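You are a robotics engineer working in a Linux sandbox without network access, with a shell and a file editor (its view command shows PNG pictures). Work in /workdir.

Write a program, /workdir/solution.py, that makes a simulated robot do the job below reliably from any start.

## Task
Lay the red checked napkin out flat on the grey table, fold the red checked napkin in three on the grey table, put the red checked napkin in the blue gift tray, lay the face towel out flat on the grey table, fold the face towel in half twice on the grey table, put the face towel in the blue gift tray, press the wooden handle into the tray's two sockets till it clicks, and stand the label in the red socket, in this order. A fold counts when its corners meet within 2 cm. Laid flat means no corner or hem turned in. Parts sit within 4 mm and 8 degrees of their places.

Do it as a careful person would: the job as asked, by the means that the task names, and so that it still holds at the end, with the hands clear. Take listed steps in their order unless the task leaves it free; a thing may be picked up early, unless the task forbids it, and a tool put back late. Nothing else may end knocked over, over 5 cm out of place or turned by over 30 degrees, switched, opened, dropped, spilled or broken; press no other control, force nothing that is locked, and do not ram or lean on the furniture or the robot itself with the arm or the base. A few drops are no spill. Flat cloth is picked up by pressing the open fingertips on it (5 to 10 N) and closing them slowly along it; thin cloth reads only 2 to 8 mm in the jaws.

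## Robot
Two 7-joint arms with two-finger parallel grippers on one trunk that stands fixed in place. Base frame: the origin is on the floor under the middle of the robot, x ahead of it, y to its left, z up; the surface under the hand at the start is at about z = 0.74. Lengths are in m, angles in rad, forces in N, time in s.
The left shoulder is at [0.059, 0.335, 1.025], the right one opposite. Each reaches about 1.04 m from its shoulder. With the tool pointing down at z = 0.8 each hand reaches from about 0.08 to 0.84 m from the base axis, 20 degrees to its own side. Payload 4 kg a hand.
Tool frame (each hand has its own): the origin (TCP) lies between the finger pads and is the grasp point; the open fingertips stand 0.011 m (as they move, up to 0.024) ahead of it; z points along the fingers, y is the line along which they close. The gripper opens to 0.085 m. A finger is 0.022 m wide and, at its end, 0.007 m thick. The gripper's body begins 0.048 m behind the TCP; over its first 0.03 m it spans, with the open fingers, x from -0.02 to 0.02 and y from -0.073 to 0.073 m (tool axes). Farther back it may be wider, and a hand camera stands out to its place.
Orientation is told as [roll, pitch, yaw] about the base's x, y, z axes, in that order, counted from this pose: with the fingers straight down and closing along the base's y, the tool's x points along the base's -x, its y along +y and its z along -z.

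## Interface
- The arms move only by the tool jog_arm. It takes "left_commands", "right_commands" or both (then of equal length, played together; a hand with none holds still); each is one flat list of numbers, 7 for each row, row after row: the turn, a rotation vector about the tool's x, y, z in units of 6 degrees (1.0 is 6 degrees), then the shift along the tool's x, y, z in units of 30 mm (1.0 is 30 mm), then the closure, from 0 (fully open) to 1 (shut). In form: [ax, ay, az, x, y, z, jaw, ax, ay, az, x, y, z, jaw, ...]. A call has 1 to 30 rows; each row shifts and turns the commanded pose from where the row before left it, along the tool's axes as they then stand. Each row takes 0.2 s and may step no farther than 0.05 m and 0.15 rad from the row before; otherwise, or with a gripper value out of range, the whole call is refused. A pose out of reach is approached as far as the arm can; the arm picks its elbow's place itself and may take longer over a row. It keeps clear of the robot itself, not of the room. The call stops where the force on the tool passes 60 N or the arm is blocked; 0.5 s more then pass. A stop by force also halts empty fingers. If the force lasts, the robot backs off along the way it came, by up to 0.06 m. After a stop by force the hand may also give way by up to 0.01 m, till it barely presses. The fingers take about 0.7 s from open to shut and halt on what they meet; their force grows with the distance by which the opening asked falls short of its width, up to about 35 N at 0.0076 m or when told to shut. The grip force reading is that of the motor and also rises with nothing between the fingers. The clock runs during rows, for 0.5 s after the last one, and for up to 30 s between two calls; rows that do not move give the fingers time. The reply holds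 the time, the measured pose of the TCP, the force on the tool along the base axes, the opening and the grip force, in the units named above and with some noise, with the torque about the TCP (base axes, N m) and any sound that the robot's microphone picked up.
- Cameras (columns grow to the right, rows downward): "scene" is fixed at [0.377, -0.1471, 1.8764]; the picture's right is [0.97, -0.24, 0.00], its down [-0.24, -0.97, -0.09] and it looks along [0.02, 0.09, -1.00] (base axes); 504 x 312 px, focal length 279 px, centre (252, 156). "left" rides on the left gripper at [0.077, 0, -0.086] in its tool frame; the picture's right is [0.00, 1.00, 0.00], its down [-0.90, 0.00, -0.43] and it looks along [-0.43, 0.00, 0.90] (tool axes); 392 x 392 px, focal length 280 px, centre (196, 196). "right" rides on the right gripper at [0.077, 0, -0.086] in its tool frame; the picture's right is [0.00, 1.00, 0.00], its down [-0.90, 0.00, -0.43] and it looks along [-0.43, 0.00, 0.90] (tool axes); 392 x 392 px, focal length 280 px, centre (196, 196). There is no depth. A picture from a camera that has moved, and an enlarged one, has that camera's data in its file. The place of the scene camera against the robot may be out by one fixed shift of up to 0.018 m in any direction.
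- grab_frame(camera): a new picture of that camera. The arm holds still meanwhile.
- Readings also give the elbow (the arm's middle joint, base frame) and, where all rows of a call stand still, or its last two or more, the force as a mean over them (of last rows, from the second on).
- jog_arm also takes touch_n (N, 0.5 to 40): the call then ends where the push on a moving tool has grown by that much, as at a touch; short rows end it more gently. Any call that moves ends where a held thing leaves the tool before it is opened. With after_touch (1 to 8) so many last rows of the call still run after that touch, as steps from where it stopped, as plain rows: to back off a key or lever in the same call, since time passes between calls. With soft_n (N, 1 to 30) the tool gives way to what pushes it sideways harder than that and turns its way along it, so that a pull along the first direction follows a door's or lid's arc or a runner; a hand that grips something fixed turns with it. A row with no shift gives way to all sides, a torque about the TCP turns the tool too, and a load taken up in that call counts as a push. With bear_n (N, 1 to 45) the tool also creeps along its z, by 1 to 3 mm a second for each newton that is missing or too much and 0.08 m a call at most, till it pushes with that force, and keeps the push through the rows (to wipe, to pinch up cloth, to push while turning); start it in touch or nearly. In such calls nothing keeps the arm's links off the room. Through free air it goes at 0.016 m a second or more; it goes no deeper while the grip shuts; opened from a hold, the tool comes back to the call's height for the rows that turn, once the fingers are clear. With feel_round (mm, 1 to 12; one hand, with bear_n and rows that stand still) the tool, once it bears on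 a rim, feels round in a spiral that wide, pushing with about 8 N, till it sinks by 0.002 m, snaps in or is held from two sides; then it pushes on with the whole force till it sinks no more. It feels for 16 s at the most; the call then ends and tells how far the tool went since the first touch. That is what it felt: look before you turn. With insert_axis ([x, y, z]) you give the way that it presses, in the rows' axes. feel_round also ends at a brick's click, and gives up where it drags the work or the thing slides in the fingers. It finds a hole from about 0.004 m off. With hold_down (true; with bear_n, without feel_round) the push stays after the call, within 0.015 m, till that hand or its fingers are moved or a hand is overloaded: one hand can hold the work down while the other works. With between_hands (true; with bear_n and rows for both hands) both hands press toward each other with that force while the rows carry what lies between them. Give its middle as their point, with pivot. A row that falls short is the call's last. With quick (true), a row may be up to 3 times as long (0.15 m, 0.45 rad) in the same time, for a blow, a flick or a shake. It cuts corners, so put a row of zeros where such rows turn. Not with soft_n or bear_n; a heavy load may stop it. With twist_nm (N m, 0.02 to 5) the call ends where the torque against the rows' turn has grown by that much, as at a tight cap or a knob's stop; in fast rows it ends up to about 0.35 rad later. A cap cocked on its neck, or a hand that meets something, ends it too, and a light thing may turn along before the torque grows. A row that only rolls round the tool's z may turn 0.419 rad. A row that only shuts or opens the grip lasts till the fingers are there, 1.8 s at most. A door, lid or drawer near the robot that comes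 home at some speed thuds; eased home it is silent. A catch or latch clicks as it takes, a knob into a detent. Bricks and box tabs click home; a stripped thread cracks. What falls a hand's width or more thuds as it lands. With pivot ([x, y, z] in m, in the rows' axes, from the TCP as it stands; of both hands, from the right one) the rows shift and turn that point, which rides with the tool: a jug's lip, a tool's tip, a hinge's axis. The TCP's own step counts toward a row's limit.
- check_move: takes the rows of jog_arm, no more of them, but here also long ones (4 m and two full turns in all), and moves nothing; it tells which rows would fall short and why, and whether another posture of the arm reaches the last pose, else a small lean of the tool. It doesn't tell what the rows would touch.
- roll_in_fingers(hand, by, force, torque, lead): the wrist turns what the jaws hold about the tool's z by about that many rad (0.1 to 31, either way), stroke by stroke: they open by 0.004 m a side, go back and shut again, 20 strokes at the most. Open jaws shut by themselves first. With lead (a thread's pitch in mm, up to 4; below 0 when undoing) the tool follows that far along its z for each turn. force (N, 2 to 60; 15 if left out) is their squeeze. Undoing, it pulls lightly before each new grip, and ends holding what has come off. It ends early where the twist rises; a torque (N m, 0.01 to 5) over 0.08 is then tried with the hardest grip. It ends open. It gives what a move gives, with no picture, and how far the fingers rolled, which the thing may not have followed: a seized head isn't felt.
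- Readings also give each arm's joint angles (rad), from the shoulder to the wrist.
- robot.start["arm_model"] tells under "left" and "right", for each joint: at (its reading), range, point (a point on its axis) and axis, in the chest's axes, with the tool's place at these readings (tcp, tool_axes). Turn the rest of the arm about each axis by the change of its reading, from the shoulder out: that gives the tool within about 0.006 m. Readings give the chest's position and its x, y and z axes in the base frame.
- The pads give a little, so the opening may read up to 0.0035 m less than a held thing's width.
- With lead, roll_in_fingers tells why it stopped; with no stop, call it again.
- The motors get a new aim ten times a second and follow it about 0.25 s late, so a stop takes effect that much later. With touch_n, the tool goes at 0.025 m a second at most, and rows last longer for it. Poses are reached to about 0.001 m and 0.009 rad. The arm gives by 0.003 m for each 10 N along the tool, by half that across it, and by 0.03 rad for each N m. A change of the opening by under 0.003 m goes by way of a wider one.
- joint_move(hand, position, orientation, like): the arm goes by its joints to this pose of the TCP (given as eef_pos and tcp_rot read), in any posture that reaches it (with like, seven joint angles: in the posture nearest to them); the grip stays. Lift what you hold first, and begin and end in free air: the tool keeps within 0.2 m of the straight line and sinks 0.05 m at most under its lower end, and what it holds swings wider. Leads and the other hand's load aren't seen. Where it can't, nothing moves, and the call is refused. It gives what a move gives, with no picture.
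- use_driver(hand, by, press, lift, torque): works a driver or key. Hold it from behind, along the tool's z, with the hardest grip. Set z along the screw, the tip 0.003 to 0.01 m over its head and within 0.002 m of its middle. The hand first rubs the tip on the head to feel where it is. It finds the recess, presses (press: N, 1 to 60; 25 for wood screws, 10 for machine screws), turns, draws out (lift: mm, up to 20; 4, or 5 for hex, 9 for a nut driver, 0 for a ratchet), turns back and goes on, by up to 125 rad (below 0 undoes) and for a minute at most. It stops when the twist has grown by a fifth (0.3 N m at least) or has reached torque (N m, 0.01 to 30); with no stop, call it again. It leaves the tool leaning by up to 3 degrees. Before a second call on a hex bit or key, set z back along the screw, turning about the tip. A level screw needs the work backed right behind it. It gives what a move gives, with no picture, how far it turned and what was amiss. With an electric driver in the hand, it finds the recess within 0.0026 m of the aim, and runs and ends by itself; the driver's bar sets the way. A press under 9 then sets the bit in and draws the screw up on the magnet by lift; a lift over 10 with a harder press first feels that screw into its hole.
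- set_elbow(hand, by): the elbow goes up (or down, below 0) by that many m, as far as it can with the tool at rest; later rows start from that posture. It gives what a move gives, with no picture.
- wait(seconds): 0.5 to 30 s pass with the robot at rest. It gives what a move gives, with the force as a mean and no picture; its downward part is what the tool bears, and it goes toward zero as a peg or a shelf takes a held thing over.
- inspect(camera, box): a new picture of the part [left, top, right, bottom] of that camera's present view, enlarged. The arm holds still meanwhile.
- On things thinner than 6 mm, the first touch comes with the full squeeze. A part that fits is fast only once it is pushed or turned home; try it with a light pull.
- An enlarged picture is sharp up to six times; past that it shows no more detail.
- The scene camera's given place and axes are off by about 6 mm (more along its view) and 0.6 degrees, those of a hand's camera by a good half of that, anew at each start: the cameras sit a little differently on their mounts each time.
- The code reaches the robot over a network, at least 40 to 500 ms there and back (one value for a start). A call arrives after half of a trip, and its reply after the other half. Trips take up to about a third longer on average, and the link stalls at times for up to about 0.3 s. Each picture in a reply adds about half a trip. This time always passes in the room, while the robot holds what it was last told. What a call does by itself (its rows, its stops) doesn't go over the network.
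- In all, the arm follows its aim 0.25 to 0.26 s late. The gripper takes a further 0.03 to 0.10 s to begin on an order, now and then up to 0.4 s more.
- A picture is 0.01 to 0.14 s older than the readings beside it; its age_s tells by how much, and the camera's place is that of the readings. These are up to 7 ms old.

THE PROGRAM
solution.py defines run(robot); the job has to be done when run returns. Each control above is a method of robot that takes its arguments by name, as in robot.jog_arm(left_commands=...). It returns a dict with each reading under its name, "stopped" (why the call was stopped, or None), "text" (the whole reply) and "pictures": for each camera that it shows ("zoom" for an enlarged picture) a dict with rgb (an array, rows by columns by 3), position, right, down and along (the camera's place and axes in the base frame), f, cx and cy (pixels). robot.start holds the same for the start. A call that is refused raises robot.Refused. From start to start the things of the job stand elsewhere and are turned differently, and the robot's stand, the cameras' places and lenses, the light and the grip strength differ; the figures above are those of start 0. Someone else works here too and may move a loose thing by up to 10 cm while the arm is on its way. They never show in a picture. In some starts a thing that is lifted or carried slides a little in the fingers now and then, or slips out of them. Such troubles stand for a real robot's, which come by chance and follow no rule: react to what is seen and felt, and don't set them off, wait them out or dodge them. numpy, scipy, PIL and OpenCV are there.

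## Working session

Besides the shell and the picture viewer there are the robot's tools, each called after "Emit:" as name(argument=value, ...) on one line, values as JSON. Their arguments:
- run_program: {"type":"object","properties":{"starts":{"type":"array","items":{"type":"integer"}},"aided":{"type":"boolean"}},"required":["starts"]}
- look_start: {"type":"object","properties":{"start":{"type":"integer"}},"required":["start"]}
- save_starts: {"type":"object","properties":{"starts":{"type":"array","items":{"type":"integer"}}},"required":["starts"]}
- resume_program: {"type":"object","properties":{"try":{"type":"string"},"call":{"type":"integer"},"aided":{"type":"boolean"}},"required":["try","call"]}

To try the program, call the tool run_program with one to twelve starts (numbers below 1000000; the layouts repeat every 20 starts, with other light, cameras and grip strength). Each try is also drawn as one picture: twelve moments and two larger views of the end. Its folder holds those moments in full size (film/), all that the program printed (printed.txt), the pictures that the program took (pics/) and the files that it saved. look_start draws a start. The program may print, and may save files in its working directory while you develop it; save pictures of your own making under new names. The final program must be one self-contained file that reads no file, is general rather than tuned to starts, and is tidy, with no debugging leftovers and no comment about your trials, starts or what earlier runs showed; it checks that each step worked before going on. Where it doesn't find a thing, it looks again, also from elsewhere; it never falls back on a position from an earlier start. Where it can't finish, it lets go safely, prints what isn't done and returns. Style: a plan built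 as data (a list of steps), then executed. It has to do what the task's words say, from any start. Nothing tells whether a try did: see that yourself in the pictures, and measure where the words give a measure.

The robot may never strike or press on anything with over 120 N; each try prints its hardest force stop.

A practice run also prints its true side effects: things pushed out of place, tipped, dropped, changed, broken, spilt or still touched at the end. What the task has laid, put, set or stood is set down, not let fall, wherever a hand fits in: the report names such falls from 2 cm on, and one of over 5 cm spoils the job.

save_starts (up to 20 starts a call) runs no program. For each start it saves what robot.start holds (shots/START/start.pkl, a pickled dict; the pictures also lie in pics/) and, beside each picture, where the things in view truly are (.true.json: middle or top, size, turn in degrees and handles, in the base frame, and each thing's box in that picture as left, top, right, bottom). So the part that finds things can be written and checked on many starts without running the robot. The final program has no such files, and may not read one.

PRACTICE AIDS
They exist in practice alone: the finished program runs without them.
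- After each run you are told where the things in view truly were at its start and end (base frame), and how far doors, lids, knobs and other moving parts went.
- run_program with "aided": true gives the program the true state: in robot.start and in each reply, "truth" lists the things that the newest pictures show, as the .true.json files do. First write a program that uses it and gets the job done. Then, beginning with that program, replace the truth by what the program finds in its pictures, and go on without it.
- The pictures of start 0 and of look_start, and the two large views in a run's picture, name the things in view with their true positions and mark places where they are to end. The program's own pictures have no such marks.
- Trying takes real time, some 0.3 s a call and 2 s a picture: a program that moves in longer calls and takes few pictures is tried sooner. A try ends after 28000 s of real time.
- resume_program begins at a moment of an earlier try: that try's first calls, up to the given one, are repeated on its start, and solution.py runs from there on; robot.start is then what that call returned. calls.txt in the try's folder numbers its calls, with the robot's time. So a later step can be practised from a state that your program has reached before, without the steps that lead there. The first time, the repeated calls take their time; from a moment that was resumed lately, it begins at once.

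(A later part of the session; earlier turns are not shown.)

```bash
cd /workdir; cat src/52_spread.py src/54_fold.py
```

```text
Lay = namedtuple("Lay", "trail tip trust turned")     # where a laid cloth trails, the tip it was held by, if that is a corner
Choice = namedtuple("Choice", "worth bites whole_hem trust")
SHORTEST_HEM = 0.112                          # that both hands can pinch side by side


class Spreading(ClothWork):
    """Turns a heap into a flat square, by taking it up at the best corners and hems that show and drawing it out."""

    def __init__(self, worker, cloth):
        super().__init__(worker, cloth)
        self.chance = np.random.default_rng(0)

    def settle(self, hands):
        self.arms.hold({h: 0 for h in hands}, 4)

    def lay_by_tip(self, hand, yaw, trust):
        """Lets the cloth hang from this hand and draws it along the table."""
        arms, x, y = self.arms, 0.45, self.lane - 0.16
        here = arms.aim[hand]
        length = self.cloth.side * 1.41 - 0.045
        start = fingertips_at((x, y), TABLE_Z + length + 0.02, yaw)
        arms.move({hand: [shifted(here, dz=np.clip(start[2] - here[2], 0, 0.2)),
                          np.r_[here[:2] * 0.7 + start[:2] * 0.3, start[2] + 0.03, here[3] * 0.7 + yaw * 0.3, 0, 0],
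                          shifted(start, dz=0.03)]}, speed=0.2)
        state(arms, 'hang', [hand])
        if self.holding(hand):
            self.settle([hand])
            arms.move({hand: [start] + [fingertips_at((x, y + length * np.sin(t)), TABLE_Z + 0.012 + (length + 0.008) * (1 - t / QUARTER), yaw)
                                        for t in np.linspace(0, QUARTER, 6)[1:]]}, speed=0.14)
        self.at = np.array([x, self.lane + 0.02])
        trust *= self.holding(hand)
        self.let_go([hand])
        return Lay(-LEFT, np.array([x, y + length + 0.02]), trust, False)

    def carry(self, stations, **options):
        poses = [side_by_side(np.array(s[0]), *s[1:]) for s in stations]
        return self.arms.move({h: [p[h] for p in poses] for h in HANDS}, **options)

    def spacing(self):
        return np.linalg.norm(tips_of(self.arms.measured("left")) - tips_of(self.arms.measured("right")))

    def lay_by_hem(self, grip, whole_hem, turn_over):
        """Lifts the cloth by two points of its rim, pulls it taut and draws it out over the table."""
        arms, side = self.arms, self.cloth.side
        left, right = (tips_of(arms.aim[h])[:2] for h in HANDS)
        middle, spacing = (left + right) / 2, np.linalg.norm(left - right)
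        turn = nearest_turn(bearing(left - right) - QUARTER, 0)
        twists = np.array([arms.aim[h][3] - turn - SIDE[h] * QUARTER for h in HANDS])
        way = np.sign(heading(turn + twists[0]) @ grip.bites["left"].inward) * (1 if turn_over else -1)
        centre, top = np.array([0.49, self.lane]), TABLE_Z + side + 0.06
        self.carry([(middle + (centre - middle) * t * t, TABLE_Z + 0.1 + (top - TABLE_Z - 0.1) * min(1, 1.5 * t),
                     turn * (1 - t), spacing, twists * (1 - t)) for t in np.linspace(0, 1, 7)], speed=0.18)
        if not whole_hem and len(self.holders()) == 2:
            self.carry([(centre, top, 0, s) for s in np.linspace(spacing, side * 1.45, 5)[1:]], speed=0.025, touch_n=3)
            log('stretched', spacing, self.spacing())
            spacing = self.spacing() - 0.008
            self.carry([(centre, top, 0, spacing)])
        state(arms, 'hang')
        y = self.lane + max(0.0, spacing - side) / 2
        length = side if spacing < side * 1.05 else side * 0.8
        start, end = (0.34, 0.385 + length) if way > 0 else (0.68, (0.62 if whole_hem else 0.645) - min(length, 0.263))
        if len(self.holders()) == 2:
            self.carry([((start, y), top, 0, spacing)], speed=0.15)
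            self.settle(HANDS)
        if len(self.holders()) == 2:
            path = [(start + (end - start) * np.sin(t), 0.02 + (length - 0.02) * (1 - t / QUARTER)) for t in np.linspace(0, QUARTER, 6)]
            self.carry([((x, y), TABLE_Z + z, 0, spacing) for x, z in path + [(end, self.cloth.thickness + 0.005)]], speed=0.13)
            state(arms, 'down')
        held = self.holders()
        if len(held) == 1 and arms.aim[held[0]][2] > TABLE_Z + 0.06:
            arms.move({other(held[0]): self.worker.parked(other(held[0]))}, {other(held[0]): FULL_OPENING})
            return self.lay_by_tip(held[0], 0.0, 0.6)
        self.at = np.array([0.5, y])
        if len(held) == 2 and not turn_over:
            self.press_open(grip, HANDS)
        self.let_go(HANDS)
        return Lay(-way * AHEAD, None, 0.0, turn_over)

    def hem_trust(self, outline, corner, k, length):
        """From 0 to 1: how likely this stretch of the rim is a hem and not a crease."""
        inward = left_of(corner.ways[k]) * (1, -1)[k]
        return outline.along_checks(corner.at, corner.ways[k], max(length, 0.02), inward) if self.cloth.checked else 0.85

    def corner_trust(self, outline, lay):
        """From 0 to 1 for each tip of the outline: how likely it is a corner of the cloth."""
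        trust = {}
        for c in outline.corners:
            hems = [self.hem_trust(outline, c, k, min(c.lengths[k], 0.045)) for k in (0, 1)]
            trust[c] = max(c.squareness * np.sqrt(hems[0] * hems[1]), 0.1)
            if lay and lay.tip is not None:
                if (outline.ring @ lay.trail).max() - c.at @ lay.trail < 0.01:
                    trust[c] = max(trust[c], 0.35)
                if np.linalg.norm(c.at - lay.tip) < 0.04:
                    trust[c] = max(trust[c], 0.7 * lay.trust)
        return trust

    def hem_choices(self, outline, trust):
        """Ways to take the cloth up by a corner and a second point of its hem."""
        side = self.cloth.side
        for c, k in itertools.product(outline.corners, (0, 1)):
            run, length = c.runs[k], c.lengths[k]
            if not 0.04 < length < side + 0.02:
                continue
            way = unit(run[-1] - c.at) if length > SHORTEST_HEM else c.ways[k]
            inward = left_of(way) * (1, -1)[k]
            partner = max([trust[d] for d in outline.corners if np.linalg.norm(d.at - run[-1]) < 0.02], default=0)
            share = min(length / side, 1)
            worth = np.sqrt(trust[c] * self.hem_trust(outline, c, k, length)) * (0.1 + 0.6 * share + 0.6 * partner * share ** 8)
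            second = c.at + way * (max(length, SHORTEST_HEM) - 0.016)
            for depth in (0.0, 0.01, 0.02, 0.03):
                if outline.covers(second + np.outer(depth + np.array([0.006, 0.02, 0.04]), inward)):
                    bites = [Bite(c.at + way * 0.016, inward), Bite(second + inward * depth, inward)]
                    yield Choice(worth * (1 - 8 * depth), bites, share > 0.96, trust[c])
                    break

    def choices(self, outline, lay):
        """The ways to take the cloth up: by one tip, by a hem, or by two corners."""
        side, trust = self.cloth.side, self.corner_trust(outline, lay)
        tips = {c: Bite(c.at + c.inward * 0.012, c.inward) for c in outline.corners}
        spread = np.clip((outline.area / side ** 2 - 0.3) / 0.3, 0, 1)
        found = [Choice(1e-4, [Bite(outline.middle - way * 0.024, way)], False, 0.0) for way in (AHEAD, LEFT)]
        for c, tip in tips.items():
            worth = 0.07 + 0.07 * trust[c] + 0.04 * (outline.middle - c.at) @ c.inward / side
            again = lay and lay.tip is not None and np.linalg.norm(c.at - lay.tip) < 0.04
            found.append(Choice(worth * (1 - 0.7 * spread) * (0.6 if again else 1), [tip], False, trust[c]))
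        if outline.area < 0.24 * side ** 2 or self.base != TABLE_Z or outline.middle[1] > self.lane + 0.2:
            return found
        found += self.hem_choices(outline, trust)
        for c, d in itertools.combinations(outline.corners, 2):
            span = np.linalg.norm(c.at - d.at) / side
            if 0.35 < span < 1.03:
                found.append(Choice((0.45 + 0.4 * span) * trust[c] * trust[d], [tips[c], tips[d]], False, trust[c]))
        return found

    def best_grip(self, outline, lay, whim):
        """The most promising choice that the hands can reach. Some chance keeps it from repeating a vain one."""
        def rated(choice):
            places = np.array([b.at for b in choice.bites])
            worth = choice.worth * (1 - 0.2 * unit(places[0] - places[-1])[0] ** 2) * np.exp(whim * self.chance.normal())
            if lay and lay.tip is None and (places @ lay.trail).max() < (outline.ring @ lay.trail).min() + 0.04:
                worth *= 0.1 if lay.turned else 0.6
            elif lay and lay.turned and (places @ lay.trail).min() < (outline.ring @ lay.trail).min() + 0.04:
                worth *= 0.4
            return choice._replace(worth=worth)

        best = None
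        for choice in sorted(map(rated, self.choices(outline, lay)), key=lambda c: -c.worth):
            if best and choice.worth < best[1].worth:
                break
            bites = choice.bites
            grip = self.lifting_grip(bites, self.cloth.pinch) if len(bites) == 2 else self.one_hand_grip(bites[0], self.cloth.pinch)
            if grip is not None:
                worth = choice.worth * (1 - 0.8 * max(abs(p[4]) for p in grip.poses.values()) * (len(bites) == 1))
                if not best or worth > best[1].worth:
                    best = grip, choice._replace(worth=worth)
        if not best:
            raise StepFailed("no hand can reach the " + self.cloth.name)
        choice = best[1]; bites = choice.bites
        log('choice', choice.worth, [np.round(b.at, 3).tolist() for b in bites], choice.whole_hem, choice.trust, whim)
        draw(outline, [b.at + b.inward * d for b in bites for d in (0, 0.02)], 'o')
        return best

    def take_up_and_lay(self, outline, lay, whim, turn_over):
        """One round of unfolding."""
        grip, choice = self.best_grip(outline, lay, whim)
        if not self.take(grip):
            self.let_go(grip.poses)
            return None
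        self.base, self.layers = TABLE_Z, 1
        if len(grip.poses) == 2:
            if turn_over: log('#flip')
            return self.lay_by_hem(grip, choice.whole_hem, turn_over)
        (hand, p), = grip.poses.items()
        yaw = 0.0 if self.inner_side(grip, hand) < 0 else np.pi
        if lay and lay.tip is not None and np.linalg.norm(lay.tip - p[:2]) < 0.07:
            yaw = self.chance.uniform(0.6, 2.6)
        return self.lay_by_tip(hand, SIDE[hand] * max(yaw, 0.3 * (hand == "right")), choice.trust)

    def slide(self, edge, tucks):
        """Draws the cloth over the table by fingertips pressed on one hem, which pulls out pleats and sets it square."""
        arms, outward = self.arms, -np.sign(edge.inward[0])
        goal = np.array([0.685 if outward > 0 else 0.335, self.lane])
        insets = [0.02 + max([1.41 * np.linalg.norm(b - a) for a, b in tucks if np.linalg.norm(a - end) < 0.01], default=0) for end in edge.ends]
        grip = self.steady_grip(edge.bites(insets), PRESS, goal - edge.middle)
        draw(self._o, [b.at for b in edge.bites(insets)], 'o'); log('#slide')
        if grip is None or not self.come_over(grip):
            return
        self.press_on(grip.poses, PRESS)
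        ends = {h: goal + SIDE[h] * LEFT * (np.linalg.norm(b.at - edge.middle) + 0.002) for h, b in grip.bites.items()}
        arms.move({h: shifted(arms.aim[h], *(spot_of(Bite(ends[h], -outward * AHEAD), PRESS) - spot_of(b, PRESS)))
                   for h, b in grip.bites.items()}, speed=0.05, bear_n=PRESS.force)
        state(arms, 'slid')
        arms.move({h: shifted(arms.aim[h], dz=0.12) for h in HANDS})
        self.at = self.at + goal - edge.middle

    def turn_out(self, place, rim):
        """One finger holds the cloth down while the other one catches a turned-in flap, lifts it over and presses it out."""
        hinge, inward = np.clip(np.linalg.norm(rim - place) + 0.003, 0.014, 0.036), unit(rim - place)
        travel = 2 * hinge + 0.007
        pinch = Pinch(np.clip(0.083 - travel, 0.004, 0.024), travel + 0.005, 4, 0)
        grip = self.one_hand_grip(Bite(place, inward), pinch)
        draw(self._o, [place, rim], 'o'); log('#rub%.0f' % (np.linalg.norm(rim - place) * 1000), grip is not None)
        if grip is None or not self.come_over(grip):
            return
        self.press_on(grip.poses, pinch)
        (hand, p), = grip.poses.items()
        gone = np.linspace(0, travel, int(travel / 0.0036) + 1)[1:]
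        rise = np.interp(gone, [0.011, 0.5 * hinge + 0.009, hinge + 0.006, 1.5 * hinge + 0.005, travel], [0, 0.4, 0.6, 0.45, -0.04]) * min(hinge, 0.022)
        rolls = -self.inner_side(grip, hand) * np.arcsin(rise / (pinch.gap + gone + 0.007))
        held, offset = place + inward * (pinch.margin + pinch.gap), self.arms.aim[hand] - p
        track = [fingertips_at(held - inward * gap / 2 * np.cos(roll), self.top(), p[3], p[4], roll, gap) + offset
                 for gap, roll in zip(pinch.gap + gone, rolls)]
        self.arms.play({hand: track + track[-1:] * 4}, {hand: np.r_[pinch.gap + gone, [pinch.gap + travel] * 4]}, bear_n=pinch.force)
        state(self.arms, 'rubbed', [hand])
        self.arms.move({hand: shifted(self.arms.aim[hand], dz=0.12)})

    def is_flat(self, outline):
        side = self.cloth.side
        return outline.area > 0.97 * side ** 2 and all(abs(e.length - side) < 0.01 and e.fault < FLAT_WITHIN for e in outline.edges())

    def is_in_lane(self, outline):
        return abs(outline.edge(AHEAD).inward[1]) < 0.2 and abs(outline.middle[1] - self.lane) < 0.035 and 0.46 < outline.middle[0] < 0.56

    def spread(self, rounds=70):
        """Goes on until the cloth lies flat and square in the lane, and tells its outline."""
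        lay, slid, tried, best, vain = None, False, [], 0.0, 0
        for _ in range(rounds):
            outline = self._o = self.look()
            flat, share = self.is_flat(outline), outline.area / self.cloth.side ** 2
            if self.arms.reading['time'] > V['lenient'] and share > 0.96 and slid: flat = True
            if flat and self.is_in_lane(outline):
                draw(outline, [], 'o')
                self.base, self.layers = TABLE_Z, 1
                return outline
            if self.arms.reading['time'] > V['limit']: break
            trail = lay.trail if lay and lay.tip is None else AHEAD * np.sign(0.51 - outline.middle[0]) if flat else None
            tucks, turned = outline.tucks() if share > 0.78 else [], bool(lay and lay.turned)
            fresh = [(a, b) for a, b in tucks if len(tried) < 5 and not any(
                np.linalg.norm(a - c) < 0.025 and abs(np.linalg.norm(b - a) - np.linalg.norm(d - c)) < 0.004 for c, d in tried)]
            if not slid and not turned and trail is not None and share > 0.8 and abs(outline.edge(trail).inward[1]) < 0.5:
                self.slide(outline.edge(trail), tucks)
                slid = True
            elif fresh and (turned or share > 0.87):
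                for tuck in fresh:
                    self.turn_out(*tuck)
                tried += fresh
            else:
                best, vain = max(best, share), 0 if share > best + 0.02 else vain + 1
                small = any(np.linalg.norm(a - b) < 0.028 for a, b in tucks)
                turn_over = bool(tried and tucks) and not turned and (small or vain > 0) and share > 0.92
                lay = self.take_up_and_lay(outline, lay, min(0.05 + 0.04 * vain, 0.25), turn_over)
                slid, tried = False, []
        raise StepFailed("the %s does not come to lie flat" % self.cloth.name)


RIDGE = 0.018                                 # how high a pinch stands up between the fingers
HEM_SCOOP = Pinch(0.055, -0.006, 8, 0.13)     # the outer finger stands on the table and sweeps up all the layers
SQUARE_SCOOP = Pinch(0.05, -0.008, 8, 0.25)
TRAY_FLOOR = 0.743


class Folding(Spreading):
    """Folds a flat cloth and brings it into the tray."""

    def take_or_leave(self, grip, thickness=0.0006):
        """Pinches the cloth with this grip; failing that, leaves it as it lay."""
        if grip is None:
            return False
        log('fold', tuple(grip.pinch), np.round(list(grip.poses.values()), 2).tolist())
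        if self.take(grip, thickness=thickness):
            return True
        if self.holders():
            self.press_open(grip, self.holders())
        self.let_go(grip.poses)
        return False

    def glide(self, grip, lines, path, speed=0.08):
        """Goes through (way, height) along each hand's line (start, direction); tells whether the cloth is still held."""
        self.arms.move({h: [fingertips_at(start + way * s, TABLE_Z + z, *grip.poses[h][3:5]) for s, z in path]
                        for h, (start, way) in lines.items()}, speed=speed)
        return len(self.holders()) == 2

    def lines_across(self, outline, edge, grip):
        """For each hand, the line from its place on this edge to the matching place on the opposite one."""
        lines = {}
        for hand, bite in grip.bites.items():
            start, end = (min((b.at for b in e.bites(0.0155)), key=lambda at: abs((at - bite.at) @ edge.way))
                          for e in (edge, outline.edge(edge.inward)))
            lines[hand] = start, (end - start) / self.cloth.side
        return lines

    def release(self, hands, outward, sweep):
        """Opens the fingers, and lets the inner one tip the standing fold outward."""
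        arms = self.arms
        arms.hold({h: 0.02 if sweep else 0.05 for h in hands})
        if sweep:
            arms.move({h: shifted(arms.aim[h], *(outward * sweep)) for h in hands}, speed=0.05)
        middle = np.mean([arms.aim[h][:2] for h in hands], axis=0)
        arms.move({h: [shifted(arms.aim[h], dz=0.05), shifted(arms.aim[h], *(0.03 * unit(arms.aim[h][:2] - middle)), 0.14)] for h in hands})

    def fold_in_half(self, outline, edge, pinch, thickness, beyond):
        side, level = self.cloth.side, self.cloth.thickness * self.layers * 2
        grip = self.steady_grip(edge.bites(0.014), pinch, edge.inward * (side - 2 * (pinch.margin + pinch.gap)))
        if not self.take_or_leave(grip, thickness):
            return False
        radius = side / 2 - pinch.margin - pinch.gap
        self.glide(grip, self.lines_across(outline, edge, grip),
                   [(side / 2 + beyond - radius * np.cos(t), level + max(0.004, 0.7 * radius * np.sin(t))) for t in np.linspace(0, np.pi, 9)[1:]])
        state(self.arms, 'down')
        self.release(HANDS, edge.inward, 0)
        self.layers *= 2
        self.at = outline.middle + edge.inward * side / 4
        return True

    def hem_below(self, hand, start, way):
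        """How far along this line the cloth on the table begins, seen from the hand that holds its upper part."""
        here = tips_of(self.arms.aim[hand])[:2]
        m = Map(self.worker.picture(hand), TABLE_Z + 0.002, (here[0] - 0.13, here[0] + 0.13), (here[1] - 0.13, here[1] + 0.13))
        points = m.place(np.argwhere(self.cloth.mask(m))) - start
        aside = np.abs(points @ left_of(unit(way)))
        firsts = [(points[np.abs(aside - d) < 0.001] @ way).min(initial=1.0) / (way @ way) for d in np.arange(0.016, 0.06, 0.002)]
        return float(np.percentile(firsts, 35))

    def fold_in_three(self, outline):
        """Lifts the cloth at a third of its length, lays the long part out and folds back over it with the short part tucked in."""
        third, edge = self.cloth.side / 3, outline.edge(AHEAD)
        grip = self.steady_grip(edge.bites(0.014), Pinch(2 * RIDGE, third - RIDGE, 7, 0), edge.inward * 0.07)
        if not self.take_or_leave(grip):
            return False
        lines, drop = self.lines_across(outline, edge, grip), third - RIDGE
        first = edge.middle[0] - 0.535
        if self.glide(grip, lines, [(third + RIDGE, 0.06), (first, third + drop + 0.014)], 0.1):
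            self.settle(HANDS)
            self.glide(grip, lines, [(first + 0.004, third + drop + 0.004), (first + third + 0.016, drop), (first + 0.045, 0.052)], 0.06)
        if len(self.holders()) == 2:
            hems = {h: self.hem_below(h, *lines[h]) for h in HANDS}
            log('# hems', np.array(list(hems.values())) - first)
            lines = {h: (start + way * np.clip(hems[h], first - 0.03, first + 0.02), way) for h, (start, way) in lines.items()}
            self.glide(grip, lines, [(RIDGE + 0.012, 0.03), (RIDGE + V['meet'], 3 * self.cloth.thickness + 0.003)], 0.06)
        state(self.arms, 'down')
        self.release(HANDS, -edge.inward, V['sweep'])
        self.layers = 3
        self.at = edge.middle + edge.inward * (first + third / 2)
        return True

    def smooth(self, outline, places):
        """Sets the fingertips on the middle of the strip and spreads them out to its two creases, place by place."""
        arms, hand, near, far = self.arms, "right", outline.edge(-AHEAD), outline.edge(AHEAD)
        pinch, width = Pinch(0.008, -0.004, 5, 0), min(np.linalg.norm(near.middle - far.middle) - 0.012, 0.08)
        for k, along in enumerate(places):
            grip = self.one_hand_grip(Bite((near.middle + far.middle) / 2 + along * near.way, near.inward), pinch, [hand])
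            if grip is None:
                continue
            p = grip.poses[hand]
            if k == 0:
                self.come_over(grip)
            arms.move({hand: [np.r_[arms.aim[hand][:2], p[2] + 0.028, arms.aim[hand][3:]], shifted(p, dz=0.028), shifted(p, dz=0.004)]}, {hand: pinch.gap}, speed=0.08)
            self.press_on(grip.poses, pinch)
            arms.hold({hand: np.r_[np.linspace(pinch.gap, width, 8)[1:], [width] * 3]}, 10, bear_n=pinch.force)
            arms.move({hand: shifted(arms.aim[hand], dz=0.025)})
        arms.move({hand: shifted(arms.aim[hand], dz=0.1)})

    def carry_to(self, outline, end, goal, angle, floor, pinch, thickness):
        """Lets the folded cloth hang by one end and lays it along a line through the goal."""
        arms, hand, edge = self.arms, "right", outline.edge(end)
        grip = self.one_hand_grip(Bite(edge.middle, edge.inward), pinch, [hand])
        if not self.take_or_leave(grip, thickness):
            return False
        here, length = arms.aim[hand], outline.edge(left_of(end)).length
        drop = length - pinch.gap - pinch.margin
        way = -np.sign(heading(here[3] + QUARTER) @ edge.inward)
        yaw = nearest_turn(angle - QUARTER, -0.9, np.pi)
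        start, along = tips_of(here)[:2], way * heading(yaw + QUARTER)
        touch = goal - along * (length / 2 + 0.005)
        path = [fingertips_at(start + edge.inward * drop * (1 - np.cos(t)) * 0.7, TABLE_Z + 0.02 + drop * np.sin(t), here[3]) for t in (0.5, 1, 1.57)]
        path += [shifted(path[-1], dz=0.075), fingertips_at(touch, TABLE_Z + drop + 0.095, yaw), fingertips_at(touch, floor + drop + 0.03, yaw)]
        arms.move({hand: path}, speed=0.12, spin=0.6)
        state(arms, 'hang', [hand])
        self.settle([hand])
        level = floor + self.layers * self.cloth.thickness + 0.003 * self.cloth.limp
        arms.move({hand: [fingertips_at(touch + along * (drop + 0.015) * np.sin(t), level + (floor + drop + 0.03 - level) * (1 - t / QUARTER), yaw)
                          for t in np.linspace(0, QUARTER, 6)[1:]]}, speed=0.07)
        state(arms, 'down', [hand])
        if self.cloth.limp:
            self.press_open(grip, [hand])
        else:
            self.work_fingers(grip, [hand], pinch.gap)
        arms.move({hand: shifted(arms.aim[hand], dz=0.15)})
        self.at, self.base = goal, floor
        return True
```

```bash
cd /workdir; cat src/90_dev.py body.py build.sh; echo ------; sed -n '/def strip_into_tray/,$p' old/src_023/54_fold.py; grep -n "SCOOP" old/src_023/54_fold.py | head; echo; tail -25 runs/025_start7/log.txt | cut -c1-260
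```

```text
# ---- development helpers
import pickle, time
_T0 = time.time()
def log(*a):
    with open('log.txt', 'a') as f:
        print('%5.0f' % (time.time() - _T0), *[np.round(x, 4).tolist() if isinstance(x, (np.ndarray, float)) else x for x in a], file=f)
def state(A, tag='', hands=HANDS):
    r = A.reading
    for h in hands:
        e = A.measured(h) - A.aim[h]
        log(tag, h, 't', r['time'], 'p', np.round(A.measured(h), 3), 'err', np.round(e * 1000, 1), 'F', r[h + '_ft_force'], 'open', r[h + '_opening'], 'q', np.round(r[h + '_joint angles'], 1), (r['stopped'] or '')[:40], ' '.join(l[:200] for l in r['text'].split('\n') if 'out of reach' in l and l.startswith(h)))
def truth(r, name):
    t = r.get('truth') or []
    if isinstance(t, dict): t = t['things']
    return [x for x in t if x['name'] == name]
def snap(A, cam, name=None, box=None):
    r = A.note(A.robot.grab_frame(camera=cam) if box is None else A.robot.inspect(camera=cam, box=box))
    p = r['pictures'][cam if box is None else 'zoom']
    if name: pickle.dump((p, {k: v for k, v in r.items() if k != 'pictures'}), open(name + '.pkl', 'wb'))
    return p
LAYOUTS={0: [0.485, 0.245, 1.071, 0.433, -0.154, 1.101], 1: [0.44, 0.134, 1.06, 0.422, -0.183, 1.065], 2: [0.439, 0.138, 1.091, 0.48, -0.256, 1.003], 3: [0.517, 0.169, 1.043, 0.438, -0.141, 1.051], 4: [0.485, 0.246, 1.078, 0.5, -0.212, 1.016], 5: [0.437, 0.143, 1.089, 0.508, -0.193, 1.023], 6: [0.439, 0.137, 1.061, 0.417, -0.194, 1.072], 7: [0.407, 0.213, 1.084, 0.509, -0.19, 1.044], 8: [0.486, 0.243, 1.037, 0.498, -0.218, 1.026], 9: [0.51, 0.185, 1.012, 0.409, -0.21, 1.083], 10: [0.43, 0.163, 1.068, 0.429, -0.166, 1.098], 11: [0.498, 0.218, 1.06, 0.481, -0.253, 1.054], 12: [0.499, 0.214, 0.995, 0.478, -0.259, 1.062], 13: [0.411, 0.207, 1.095, 0.478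, -0.259, 1.012], 14: [0.482, 0.252, 0.995, 0.49, -0.236, 1.042], 15: [0.509, 0.19, 1.032, 0.477, -0.261, 1.008], 16: [0.483, 0.25, 1.05, 0.416, -0.195, 1.099], 17: [0.518, 0.164, 1.019, 0.42, -0.187, 1.096], 18: [0.505, 0.201, 1.028, 0.506, -0.198, 1.006], 19: [0.419, 0.189, 1.071, 0.429, -0.167, 1.071]}
def which(robot):
    v=np.array(robot.start['left_eef_pos']+robot.start['right_eef_pos'])
    return min(LAYOUTS,key=lambda i:np.linalg.norm(v-LAYOUTS[i]))
_N = [0]
def keep_view(view, reading):
    _N[0] += 1
    import copy
    v = dict(view.__dict__); v['rgb'] = v['rgb'].astype(np.uint8)
    pickle.dump((v, {k: x for k, x in reading.items() if k != 'pictures'}), open('v%03d.pkl' % _N[0], 'wb'))
def load_view(f):
    v, r = pickle.load(open(f, 'rb')); o = View.__new__(View); o.__dict__.update(v); o.rgb = o.rgb.astype(np.float32); return o, r
def draw(o, extra=(), name=None):
    m = o.map; im = np.clip(m.rgb, 0, 255).astype(np.uint8).copy()
    c = lambda p: tuple(int(round(v)) for v in m.cell(p)[::-1])
    for p in o.ring[::4]: cv2.circle(im, c(p), 0, (0, 0, 0))
    for k in o.corners:
        col = (0, 160, 0) if k.squareness > 0.5 else (255, 0, 255)
        if k.squareness > 0.3:
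            for r in k.runs: cv2.line(im, c(k.at), c(r[-1]), (0, 0, 255), 1)
        cv2.circle(im, c(k.at), 4, col, 1); cv2.putText(im, '%d' % (k.squareness * 100), c(k.at - k.inward * 0.014 + [0.004, -0.008]), 0, 0.4, col, 1)
    for p in extra: cv2.circle(im, c(p), 3, (0, 255, 255), -1)
    if name: cv2.imwrite('%s_%03d.png' % (name, _N[0]), im[..., ::-1])
    return im

def cached_calibration(W):
    import os
    C = pickle.load(open('/workdir/calib.pkl', 'rb')) if os.path.exists('/workdir/calib.pkl') else {}
    for k, (p, e) in C.items():
        if np.allclose(p, W.robot.start['pictures']['scene']['position'], atol=2e-4):
            W.mount = dict(left=e[0], right=e[1]); log('cached', k); return
    for h in HANDS: W.calibrate(h)
def guarded(f):
    def run(robot):
        try: f(robot)
        except Exception:
            import traceback; t = traceback.format_exc(); log(t); print('CRASH', t.strip().split('\n')[-1][:100])
    return run
def variant():
    import fcntl, json
    with open('/workdir/queue.txt', 'r+') as f:
        fcntl.flock(f, fcntl.LOCK_EX); ls = f.read().strip().split('\n'); f.seek(0); f.truncate(); f.write('\n'.join(ls[1:] or ls))
    v = eval('dict(%s)' % ls[0]); log('variant', v); V.update(v); return v
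def resumed(robot, k):
    log('keys', list(robot.start))
    s0 = pickle.load(open('/workdir/shots/%d/start.pkl' % (k % 20), 'rb'))
    for key in s0:
        if key not in robot.start: robot.start[key] = s0[key]
    W = Worker(robot); e = pickle.load(open('/workdir/calib.pkl', 'rb'))[k][1]; W.mount = dict(left=e[0], right=e[1])
    W.blocks = {'t': Block((0.492, -0.415), 0, 0.37, 0.246, 0.797), 'h': Block((0.76, -0.11), QUARTER, 0.313, 0.05, 0.89)}
    return W

def true_corners(F,o=None,tag='true'):
    t=truth(F.arms.reading,F.cloth.name)
    if not t: return
    C=np.array(t[0]['corners']); out=[]
    if o is not None and o.area>0.8*F.cloth.side**2:
        for p in C:
            e=min(o.edges(),key=lambda e:np.linalg.norm(e.ends[0]-p[:2])); d=p[:2]-e.ends[0]
            out.append('(%.0f %.0f z%.0f)'%(d@e.way*1e3,d@e.inward*1e3,p[2]*1e3-740))
    elif o is not None and F.layers>1:
        e=[o.edge(w) for w in (AHEAD,-AHEAD,LEFT,-LEFT)]
        for p in C: out.append('(%s z%.0f)'%(' '.join('%.0f'%((p[:2]-k.middle)@k.inward*1e3) for k in e),p[2]*1e3-740))
    log(tag,*out,C.tolist(),'top',t[0]['top_z'])
def set_blocks(W,r):
    for t in r['truth']['things'] if isinstance(r['truth'],dict) else r['truth']:
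        if t['name'] in ('trimmings holder','tray handle','label','gift tray','woven caddy'):
            W.blocks[t['name']]=Block(t['centre'],np.radians(t['yaw']),t['size'][0],t['size'][1],t['foot_top_z'][1])
def push_holder(W):
    A=W.arms
    H=truth(W.robot.start,'trimmings holder')[0]; c=np.array(H['centre'][:2]); a=np.radians(H['yaw'])+QUARTER
    goal=np.array([0.765,-0.11])
    at=lambda c,a,back,z=0.747: fingertips_at(c-heading(a)*(0.031+back),z,a,-0.5,0,FULL_OPENING)
    W.go({'right':[at(c,a,0.02,0.98),at(c,a,0.02)]})
    goal[1]=c[1]+np.clip(goal[1]-c[1],-0.3*(goal[0]-c[0]),0.3*(goal[0]-c[0]))
    A.move({'right':[at(c,a,0),at(goal,0,0)]},speed=0.06,spin=0.2); state(A,'pushed',['right'])
    A.move({'right':[at(goal,0,0.03),at(goal,0,0.08,0.95)]})
    W.blocks['woven caddy']=Block((0.84,0.39),QUARTER,0.22,0.12,0.85); set_blocks(W,W.robot.start)
    W.blocks['trimmings holder']=Block(goal,QUARTER,0.313,0.05,0.765); W.blocks['tray handle']=Block(goal,QUARTER,0.313,0.014,0.892); W.blocks.pop('label')
def seen(F):
    o=F.look(); draw(o,[],'o'); return o
def oblique(F,xy,outward,hand,yaw,tag,r=0.05,z=0.75,d=0.22,h=0.2):
    W=F.worker; t=np.r_[xy,z]
    W.go({hand:camera_at(t+np.r_[unit(outward)*d,h],t,yaw)},{hand:FULL_OPENING})
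    W.close_up(hand,t,r); log('#'+tag,_N[0])
def ends(F,o,which=(1,-1)):
    for s in which: oblique(F,o.edge(s*LEFT).middle,s*LEFT,'left' if s>0 else 'right',0.5*s,'end',0.06,d=0.22 if s>0 else 0.17,h=0.2)
def napkin(W,F,tray,k):
    o=F.spread()
    if not F.fold_in_three(o): return log('#nofold')
    o=seen(F); ends(F,o,[1])
    if k%4:
        F.smooth(o,np.linspace(-0.117,0.117,5)); log('#smooth'); o=seen(F); ends(F,o,[1])
    scoop=[Pinch(0.05,-0.006,8,0.13),Pinch(0.037,-0.006,8,0.17),Pinch(0.028,-0.006,8,0.22)][k%3]
    for s in (1,-1):
        log('#scoop',scoop.gap)
        if not F.carry_to(o,s*LEFT,np.array([0.52,-0.115]),QUARTER,TABLE_Z,scoop,0.0026): log('#nocarry')
        o=seen(F); ends(F,o,[s])
    if not F.carry_to(o,LEFT,tray.middle,tray.angle,TRAY_FLOOR,scoop,0.0026): return log('#nocarry')
    o=seen(F); oblique(F,o.edge(AHEAD).middle,AHEAD,'right',-1.57,'tray',0.06,d=0.1,h=0.25)
    return True
def towel(W,F,tray,k,beyond):
    o=F.spread()
    way=AHEAD
    if not F.fold_in_half(o,o.edge(way),TOWEL.pinch,0.0006,-0.002): return log('#nofold1')
    o=seen(F); log('#b',beyond)
    if not F.fold_in_half(o,o.edge(LEFT),HEM_SCOOP,0.0055,beyond): return log('#nofold2')
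    o=seen(F); e=o.edge(-LEFT); c=min(e.ends,key=lambda p:p@way)
    oblique(F,c,-LEFT-0.4*way,'right',-0.3,'stack',0.04)
    if not F.carry_to(o,LEFT,tray.middle,tray.angle,TRAY_FLOOR+0.008,SQUARE_SCOOP,0.008): return log('#nocarry')
    o=seen(F)
    for s in (1,-1): oblique(F,o.edge(s*AHEAD).middle,s*AHEAD,'right',-1.57,'tray',0.08,0.76,d=0.16,h=0.22)
    return True
def tray_blocks(W,t):
    W.blocks.pop('gift tray')
    for s in (1,-1):
        W.blocks['side',s]=Block(t.at(0,s*0.0955),t.angle,0.358,0.01,0.797); W.blocks['end',s]=Block(t.at(s*0.175),t.angle,0.01,0.2,0.797)
        W.blocks['socket',s]=Block(t.at(0,s*0.11),t.angle,0.02,0.026,0.792)
    W.blocks['red']=Block(t.at(-0.185),t.angle,0.016,0.016,0.792)
@guarded
def run(robot):
    W=Worker(robot); A=W.arms; k=which(robot)
    cached_calibration(W); push_holder(W)
    tray=Block((0.5,-0.415),0,0.36,0.2,0.797); tray_blocks(W,tray)
    V.update(limit=480,lenient=370,rise=1.0,meet=0.0,sweep=0.025,traysweep=0.025,tilt=0.25)
    if True:
        F=Folding(W,NAPKIN); F.at=np.array((0.42,0.22))
        try:
            while not napkin(W,F,tray,k): pass
        except StepFailed as e: return log('#'+str(e))
    V.update(limit=560,lenient=1e9)
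    F=Folding(W,TOWEL); F.at=np.array((0.62,0.22))
    for i in range(4):
        if A.reading['time']>500: break
        try: towel(W,F,tray,k,0.003)
        except StepFailed as e: return log('#'+str(e))
#!/bin/bash
# usage: build.sh body.py  -> solution.py and sol.py
cat src/[1-8]*.py src/90_dev.py > sol.py
[ -n "$1" ] && cat sol.py $1 > solution.py
python3 -m py_compile sol.py solution.py
------
    def strip_into_tray(self, outline, tray):
        """Lets the strip hang from both hands by its closed edge, turns it to run along the tray and lays it across the floor."""
        arms, edge = self.arms, outline.edge(AHEAD)
        turn = nearest_turn(tray.angle - bearing(edge.way), QUARTER, np.pi)
        grip = self.steady_grip(edge.bites(0.02), STRIP_SCOOP, np.array([0.0, -0.15]), turn + 0.3)
        if not self.take_or_leave(grip, 0.0034):
            return False
        tips = {h: tips_of(arms.aim[h])[:2] for h in HANDS}
        middle, half = (tips["left"] + tips["right"]) / 2, (tips["left"] - tips["right"]) / 2
        drop, outward = self.cloth.side / 3 - grip.pinch.gap - grip.pinch.margin + 0.003, -heading(bearing(edge.inward) + turn)
        touch, high = tray.at(-0.015) - outward * 0.047, tray.top + drop + 0.05
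        stations = [(middle + edge.inward * 0.03, 0, TABLE_Z + drop + 0.01), (middle + edge.inward * 0.03, 0, high)]
        stations += [(middle + (touch - middle) * t ** 2, t, high) for t in np.linspace(0, 1, 7)[1:]]
        stations += [(touch, 1, TRAY_FLOOR + drop + 0.025), (touch + outward * (drop + 0.012), 1, TRAY_FLOOR + 0.022),
                     (touch + outward * (drop + 0.02), 1, TRAY_FLOOR + 0.011)]
        paths = {}
        for hand in HANDS:
            paths[hand] = []
            for centre, t, z in stations:
                xy = centre + SIDE[hand] * (np.linalg.norm(half) - 0.001) * heading(bearing(half) + turn * t)
                paths[hand].append(self.worker.reaching(hand, xy, z, arms.aim[hand][3] + turn * t, arms.aim[hand][4] * (1 - t)))
        arms.move({h: p[:-2] for h, p in paths.items()}, speed=0.12, spin=0.45)
        state(arms, 'hang')
        self.settle(HANDS)
        arms.move({h: p[-2:] for h, p in paths.items()}, speed=0.06)
        state(arms, 'down')
        self.release(HANDS, outward, V['traysweep'])
        arms.move({"left": [shifted(arms.aim["left"], 0, 0.2, 0.06)], "right": [shifted(arms.aim["right"], dz=0.1)]})
        self.at, self.base = tray.middle, TRAY_FLOOR
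        return True

    def square_into_tray(self, outline, tray):
        """Lets the folded cloth hang by its last crease and lays it along the tray."""
        arms, hand, edge = self.arms, "right", outline.edge(LEFT)
        grip = self.one_hand_grip(Bite(edge.middle, edge.inward), SQUARE_SCOOP._replace(tilt=V['tilt']), [hand])
        if not self.take_or_leave(grip, 0.008):
            return False
        here = arms.aim[hand]
        drop = self.cloth.side / 2 - grip.pinch.gap - grip.pinch.margin
        way = -np.sign(heading(here[3] + QUARTER) @ edge.inward)
        yaw, floor = tray.angle - QUARTER, TRAY_FLOOR + 0.008
        start, touch = tips_of(here)[:2], -way * (self.cloth.side / 4 + 0.005)
        path = [fingertips_at(start + edge.inward * drop * (1 - np.cos(t)) * 0.7, TABLE_Z + 0.02 + drop * np.sin(t), here[3]) for t in (0.5, 1, 1.57)]
        path += [shifted(path[-1], dz=0.075), fingertips_at(tray.at(touch), TABLE_Z + drop + 0.095, yaw),
                 fingertips_at(tray.at(touch), floor + drop + 0.03, yaw)]
        arms.move({hand: path}, speed=0.12, spin=0.6)
        self.settle([hand])
        level = floor + 4 * self.cloth.thickness
        arms.move({hand: [fingertips_at(tray.at(touch + way * (drop + 0.015) * np.sin(t)), level + (floor + drop + 0.03 - level) * (1 - t / QUARTER), yaw)
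                          for t in np.linspace(0, QUARTER, 6)[1:]]}, speed=0.07)
        state(arms, 'down', [hand])
        self.work_fingers(grip, [hand], grip.pinch.gap)
        arms.move({hand: shifted(arms.aim[hand], dz=0.15)})
        self.at, self.base = tray.middle, floor
        return True
4:HEM_SCOOP = Pinch(0.055, -0.006, 8, 0.13)     # the outer finger stands on the table and sweeps up all the layers
5:STRIP_SCOOP = Pinch(0.05, -0.004, 8, 0.08)
6:SQUARE_SCOOP = Pinch(0.05, -0.008, 8, 0.25)
98:        grip = self.steady_grip(edge.bites(0.02), STRIP_SCOOP, np.array([0.0, -0.15]), turn + 0.3)
128:        grip = self.one_hand_grip(Bite(edge.middle, edge.inward), SQUARE_SCOOP._replace(tilt=V['tilt']), [hand])

       ~~~~~~~~~^^^^^^^^^^^^^^^^^^^^^^^^^^^
  File "solution.py", line 866, in take
    if not self.come_over(grip):
           ~~~~~~~~~~~~~~^^^^^^
  File "solution.py", line 847, in come_over
    return self.worker.go({h: [shifted(p, dz=max(CARRY_Z - p[2], 0.1)), shifted(p, dz=0.012)] for h, p in grip.poses.items()},
           ~~~~~~~~~~~~~~^^^^^^^^^^^^^^^^^^^^^^^^^^^^^^^^^^^^^^^^^^^^^^^^^^^^^^^^^^^^^^^^^^^^^^^^^^^^^^^^^^^^^^^^^^^^^^^^^^^^^
                          {h: grip.pinch.gap for h in grip.poses})
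                          ^^^^^^^^^^^^^^^^^^^^^^^^^^^^^^^^^^^^^^^^
  File "solution.py", line 659, in go
    arms.move({h: paths.get(h, [self.parked(h)] * count) for h in HANDS}, gaps)
    ~~~~~~~~~^^^^^^^^^^^^^^^^^^^^^^^^^^^^^^^^^^^^^^^^^^^^^^^^^^^^^^^^^^^^^^^^^^
  File "solution.py", line 178, in move
    return self.play(sampled(points, marks, np.cumsum(weights) / weights.sum() * marks[-1]), gaps, **options)
           ~~~~~~~~~^^^^^^^^^^^^^^^^^^^^^^^^^^^^^^^^^^^^^^^^^^^^^^^^^^^^^^^^^^^^^^^^^^^^^^^^^^^^^^^^^^^^^^^^^
  File "solution.py", line 148, in play
    reply = self.note(self.robot.jog_arm(**commands, **options))
                      ~~~~~~~~~~~~~~~~~~^^^^^^^^^^^^^^^^^^^^^^^
           ~~~~~~~~~~~~^^
Refused: row 1 steps farther than a row can; nothing moved
```

```bash
cd /workdir; sed -n '/^def guarded/,$p' runs/018_start0/solution.py | sed -n '/def true_corners/,$p' | cut -c1-240; ls runs/018_start0 runs/018_start0/pics | head -120; cat shots/0/pics/*scene*.true.json | head -c 5000
```

```text
runs/018_start0:
calls.txt
film.png
log.txt
printed.txt
solution.py
v001.pkl
v002.pkl
v003.pkl
v004.pkl
v005.pkl
v006.pkl
v007.pkl
v008.pkl
v009.pkl
v010.pkl
v011.pkl
v012.pkl
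v013.pkl
v014.pkl
v015.pkl
v016.pkl
v017.pkl
v018.pkl
v019.pkl
v020.pkl
v021.pkl
v022.pkl
v023.pkl
v024.pkl
v025.pkl
v026.pkl
v027.pkl
v028.pkl
v029.pkl
v030.pkl
v031.pkl
v032.pkl
{"time_s": 0.0, "things": [{"name": "red checked napkin", "centre": [0.412, 0.218, 0.767], "corners": [[0.465, 0.173, 0.745], [0.479, 0.267, 0.779], [0.362, 0.267, 0.744], [0.366, 0.149, 0.744]], "top_z": 0.809, "box": [222, 77, 256, 114]}, {"name": "grey table", "top": [0.605, -0.1, 0.74], "size": [1.28, 0.65], "yaw": -90.0}, {"name": "blue gift tray", "top": [0.5, -0.415, 0.743], "size": [0.182, 0.34], "yaw": -90.0}, {"name": "face towel", "centre": [0.636, 0.221, 0.76], "corners": [[0.738, 0.332, 0.757], [0.635, 0.331, 0.746], [0.535, 0.151, 0.753], [0.718, 0.106, 0.743]], "top_z": 0.801, "box": [268, 51, 317, 107]}, {"name": "label", "centre": [0.584, 0.062, 0.79], "size": [0.05, 0.005, 0.09], "yaw": -76.0, "tilt": 2, "foot_top_z": [0.744, 0.836], "box": [285, 112, 293, 125]}, {"name": "tray handle", "centre": [0.62, -0.093, 0.819], "size": [0.235, 0.007, 0.147], "yaw": -76.0, "tilt": 3, "foot_top_z": [0.745, 0.892], "box": [291, 128, 323, 182]}, {"name": "woven table mat", "centre": [0.394, 0.215, 0.741], "size": [0.19, 0.19, 0.003], "yaw": -89.0, "tilt": 0, "foot_top_z": [0.74, 0.743], "box": [206, 72, 261, 126]}, {"name": "woven table mat", "centre": [0.631, 0.247, 0.741], "size": [0.19, 0.19, 0.003], "yaw": -86.0, "tilt": 0, "foot_top_z": [0.74, 0.743], "box": [259, 56, 284, 100]}, {"name": "trimmings holder", "centre": [0.617, -0.069, 0.752], "size": [0.313, 0.05, 0.024], "yaw": -76.0, "tilt": 0, "foot_top_z": [0.74, 0.764], "box": [278, 114, 327, 187]}, {"name": "gift tray", "centre": [0.492, -0.415, 0.769], "size": [0.246, 0.37, 0.058], "yaw": -90.0, "tilt": 0, "foot_top_z": [0.74, 0.797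], "box": [249, 207, 349, 281]}]}ls: cannot access 'runs/018_start0/pics': No such file or directory
```

```bash
cd /workdir; cat dv.py lv.py; ls shots/0 shots/0/pics; ls runs | tr '\n' ' '
```

```text
import sys,glob,pickle,numpy as np,cv2
from PIL import Image, ImageDraw
def load(f): return pickle.load(open(f,'rb'))
def sheet(ims,out='tmp/m.png',cols=6,size=None,labels=None):
    ims=[Image.fromarray(np.asarray(i).astype(np.uint8)).convert('RGB') for i in ims]
    if size: ims=[im.resize((size,int(im.height*size/im.width)),Image.LANCZOS) for im in ims]
    w=max(i.width for i in ims);h=max(i.height for i in ims); cols=min(cols,len(ims))
    W=Image.new('RGB',(w*cols,h*((len(ims)+cols-1)//cols)))
    for k,im in enumerate(ims):
        W.paste(im,((k%cols)*w,(k//cols)*h))
        if labels:
            d=ImageDraw.Draw(W); d.rectangle([(k%cols)*w,(k//cols)*h,(k%cols)*w+6*len(labels[k])+4,(k//cols)*h+12],fill=(0,0,0)); d.text(((k%cols)*w+2,(k//cols)*h),labels[k],fill=(255,255,255))
    W.save(out)
def lab(f): return f.split('/')[-2].split('start')[-1]+'/'+f.split('/')[-1][:-4]
if __name__=='__main__':
    fs=sys.argv[3:]
    sheet([load(f)[0]['rgb'] if f.endswith('pkl') else np.array(Image.open(f).convert('RGB')) for f in fs],cols=int(sys.argv[1]),size=int(sys.argv[2]),labels=[lab(f.replace('/pics','')) for f in fs])
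import sys,pickle,numpy as np
from dv import sheet
run,cols,size=sys.argv[1],int(sys.argv[2]),int(sys.argv[3]); ims=[];labs=[]
for a in sys.argv[4:]:
    k,ns=a.split(':')
    for n in ns.split(','):
        ims.append(pickle.load(open(f'runs/{run}_start{k}/v{int(n):03d}.pkl','rb'))[0]['rgb']); labs.append(f'{k}/{n}')
sheet(ims,cols=cols,size=size,labels=labs)
shots/0:
pics
start.pkl

shots/0/pics:
000_left.json
000_left.png
000_left.true.json
000_right.json
000_right.png
000_right.true.json
000_scene.json
000_scene.png
000_scene.true.json
002_start1 003_start0 004_start0 005_start0 005_start1 005_start3 006_start1 006_start6 007_start3 008_start0 008_start13 008_start15 008_start16 008_start18 008_start2 008_start31 008_start47 008_start5 008_start54 008_start6 008_start9 009_start0 009_start1 009_start12 009_start18 009_start2 009_start3 009_start5 009_start6 009_start7 009_start9 010_start0 010_start3 010_start9 011_start3 012_start0 012_start1 012_start10 012_start11 012_start2 012_start3 012_start4 012_start5 012_start6 012_start7 012_start8 012_start9 013_start0 013_start1 013_start10 013_start11 013_start2 013_start3 013_start4 013_start5 013_start6 013_start7 013_start8 013_start9 014_start0 014_start1 014_start10 014_start11 014_start2 014_start3 014_start4 014_start5 014_start6 014_start7 014_start8 014_start9 015_start11 016_start1 017_start0 017_start1 017_start10 017_start11 017_start2 017_start3 017_start4 017_start5 017_start6 017_start7 017_start8 017_start9 018_start0 018_start1 018_start2 018_start3 019_start0 019_start1 019_start10 019_start11 019_start2 019_start3 019_start4 019_start5 019_start6 019_start7 019_start8 019_start9 020_start0 020_start1 020_start2 021_start0 021_start1 021_start10 021_start11 021_start2 021_start3 021_start4 021_start5 021_start6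 021_start7 021_start8 021_start9 022_start10 022_start4 022_start5 022_start6 022_start7 022_start9 023_start0 023_start1 023_start10 023_start11 023_start2 023_start3 023_start4 023_start5 023_start6 023_start7 023_start8 023_start9 024_start0 024_start1 024_start10 024_start11 024_start2 024_start3 024_start4 024_start5 024_start6 024_start7 024_start8 024_start9 025_start0 025_start1 025_start10 025_start11 025_start2 025_start3 025_start4 025_start5 025_start6 025_start7 025_start8 025_start9 
```

```bash
cd /workdir; tail -75 runs/018_start0/solution.py | cut -c1-240; python3 lv.py 018 8 240 0:1,2,3,4,5,6,7,8,9,10,11,12,13,14,15,16,17,18,19,20,21,22,23,24,25,26,27,28,29,30,31,32
```

```text
        if k.squareness > 0.3:
            for r in k.runs: cv2.line(im, c(k.at), c(r[-1]), (0, 0, 255), 1)
        cv2.circle(im, c(k.at), 4, col, 1); cv2.putText(im, '%d' % (k.squareness * 100), c(k.at - k.inward * 0.014 + [0.004, -0.008]), 0, 0.4, col, 1)
    for p in extra: cv2.circle(im, c(p), 3, (0, 255, 255), -1)
    if name: cv2.imwrite('%s_%03d.png' % (name, _N[0]), im[..., ::-1])
    return im

def cached_calibration(W):
    import os
    C = pickle.load(open('/workdir/calib.pkl', 'rb')) if os.path.exists('/workdir/calib.pkl') else {}
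    for k, (p, e) in C.items():
        if np.allclose(p, W.robot.start['pictures']['scene']['position'], atol=2e-4):
            W.mount = dict(left=e[0], right=e[1]); log('cached', k); return
    for h in HANDS: W.calibrate(h)
def guarded(f):
    def run(robot):
        try: f(robot)
        except Exception:
            import traceback; t = traceback.format_exc(); log(t); print('CRASH', t.strip().split('\n')[-1][:100])
    return run
def variant():
    import fcntl, json
    with open('/workdir/queue.txt', 'r+') as f:
        fcntl.flock(f, fcntl.LOCK_EX); ls = f.read().strip().split('\n'); f.seek(0); f.truncate(); f.write('\n'.join(ls[1:] or ls))
    v = eval('dict(%s)' % ls[0]); log('variant', v); V.update(v); return v
def resumed(robot, k):
    log('keys', list(robot.start))
    s0 = pickle.load(open('/workdir/shots/%d/start.pkl' % (k % 20), 'rb'))
    for key in s0:
        if key not in robot.start: robot.start[key] = s0[key]
    W = Worker(robot); e = pickle.load(open('/workdir/calib.pkl', 'rb'))[k][1]; W.mount = dict(left=e[0], right=e[1])
    W.blocks = {'t': Block((0.492, -0.415), 0, 0.37, 0.246, 0.797), 'h': Block((0.76, -0.11), QUARTER, 0.313, 0.05, 0.89)}
    return W
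def say(A,tag):
    r=A.reading; log(tag,'|',r['text'].replace('\n',' ; ')[:700] if 0 else [l[:250] for l in r['text'].split('\n') if not re.match(r'(left_|right_|chest|time)',l)], r['right_ft_force'], r['right_wrist_torque'], np.round(A.measured('right'),
import re
def tr(W,n):
    t=truth(W.arms.reading,n); log('truth',n,t and {k:t[0][k] for k in ('centre','yaw','tilt')}); return t and t[0]
def views(W,targets,eyes):
    for e in eyes:
        W.arms.move({'left':camera_at(np.array(e),np.mean(targets,0),0.0)}); W.picture('left')
        for t in targets: W.close_up('left',t,0.02)
@guarded
def run(robot):
    W=Worker(robot); A=W.arms; k=which(robot); cached_calibration(W)
    H=truth(robot.start,'tray handle')[0]; L=truth(robot.start,'label')[0]
    S=np.array([[0.5,-0.3045,0.792],[0.5,-0.5255,0.792]]); R=np.array([0.3155,-0.415,0.792])
    W.go({'right':camera_over((0.5,-0.415),1.08)}); W.picture('right')
    for s in (S[0],S[1],R):
        A.move({'right':camera_at(s+[0,0,0.2],s,0.0 if s is not R else -QUARTER)}); W.picture('right'); W.close_up('right',s)
    c=np.array(H['centre']); a=np.radians(H['yaw']); n=heading(a+QUARTER)
    for d in ((-0.3,0.2),(0,0.36)):
        A.move({'right':camera_at(np.r_[c[:2]+d[0]*n+0.03*heading(a+np.pi),0.8+d[1]],np.r_[c[:2]+0.03*heading(a+np.pi),0.8],a+QUARTER)}); W.picture('right')
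    g=pose(c,0.886,a)
    A.move({'right':[shifted(g,dz=0.06),g]},{'right':0.04}); A.hold({'right':0.02}); A.hold({'right':0},2); say(A,'gripped')
    A.move({'right':shifted(g,dz=0.03)},speed=0.05); say(A,'lifted')
    A.move({'right':[shifted(g,dz=0.1),pose((0.5,-0.415),0.886+0.047+0.06,-QUARTER),pose((0.5,-0.415),0.886+0.047+0.01,-QUARTER)]}); say(A,'hover')
    views(W,S,[(0.33,-0.17,0.98),(0.46,-0.08,0.98)]); tr(W,'tray handle')
    A.move({'right':shifted(A.aim['right'],dz=-0.02)},speed=0.01,touch_n=2); say(A,'touch')
    for t in S: W.close_up('left',t,0.02)
    tr(W,'tray handle')
    A.hold({'right':0},2,bear_n=20,feel_round=4); say(A,'felt')
    for t in S: W.close_up('left',t,0.02)
    tr(W,'tray handle'); tr(W,'gift tray')
    A.hold({'right':0},10,bear_n=25); say(A,'pressed')
    W.picture('left'); tr(W,'tray handle')
    A.hold({'right':0.04}); A.move({'right':shifted(A.aim['right'],dz=0.08),'left':W.parked('left')})
    c=np.array(L['centre']); a=np.radians(L['yaw']); g=pose(c,0.828,a)
    A.move({'right':[pose((0.5,-0.2),1.03,-QUARTER),shifted(g,dz=0.15),g]},{'right':0.03}); W.picture('right'); A.hold({'right':0.015}); A.hold({'right':0},2); say(A,'gripped')
    A.move({'right':shifted(g,dz=0.03)},speed=0.05); say(A,'lifted'); W.picture('right')
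    A.move({'right':[shifted(g,dz=0.15),pose(R,0.98,-QUARTER),pose(R,0.828+0.048+0.01,-QUARTER)]}); say(A,'hover'); W.picture('right'); W.close_up('right',R,0.02)
    views(W,[R],[(0.3,-0.12,0.96),(0.42,-0.17,0.96)]); tr(W,'label')
    A.move({'right':shifted(A.aim['right'],dz=-0.02)},speed=0.01,touch_n=2); say(A,'touch'); W.close_up('right',R,0.02)
    A.hold({'right':0},2,bear_n=8,feel_round=4); say(A,'felt'); W.close_up('right',R,0.02); W.close_up('left',R,0.02); tr(W,'label')
    A.hold({'right':0.03}); A.move({'right':shifted(A.aim['right'],dz=0.1)}); W.picture('left'); tr(W,'label')
```

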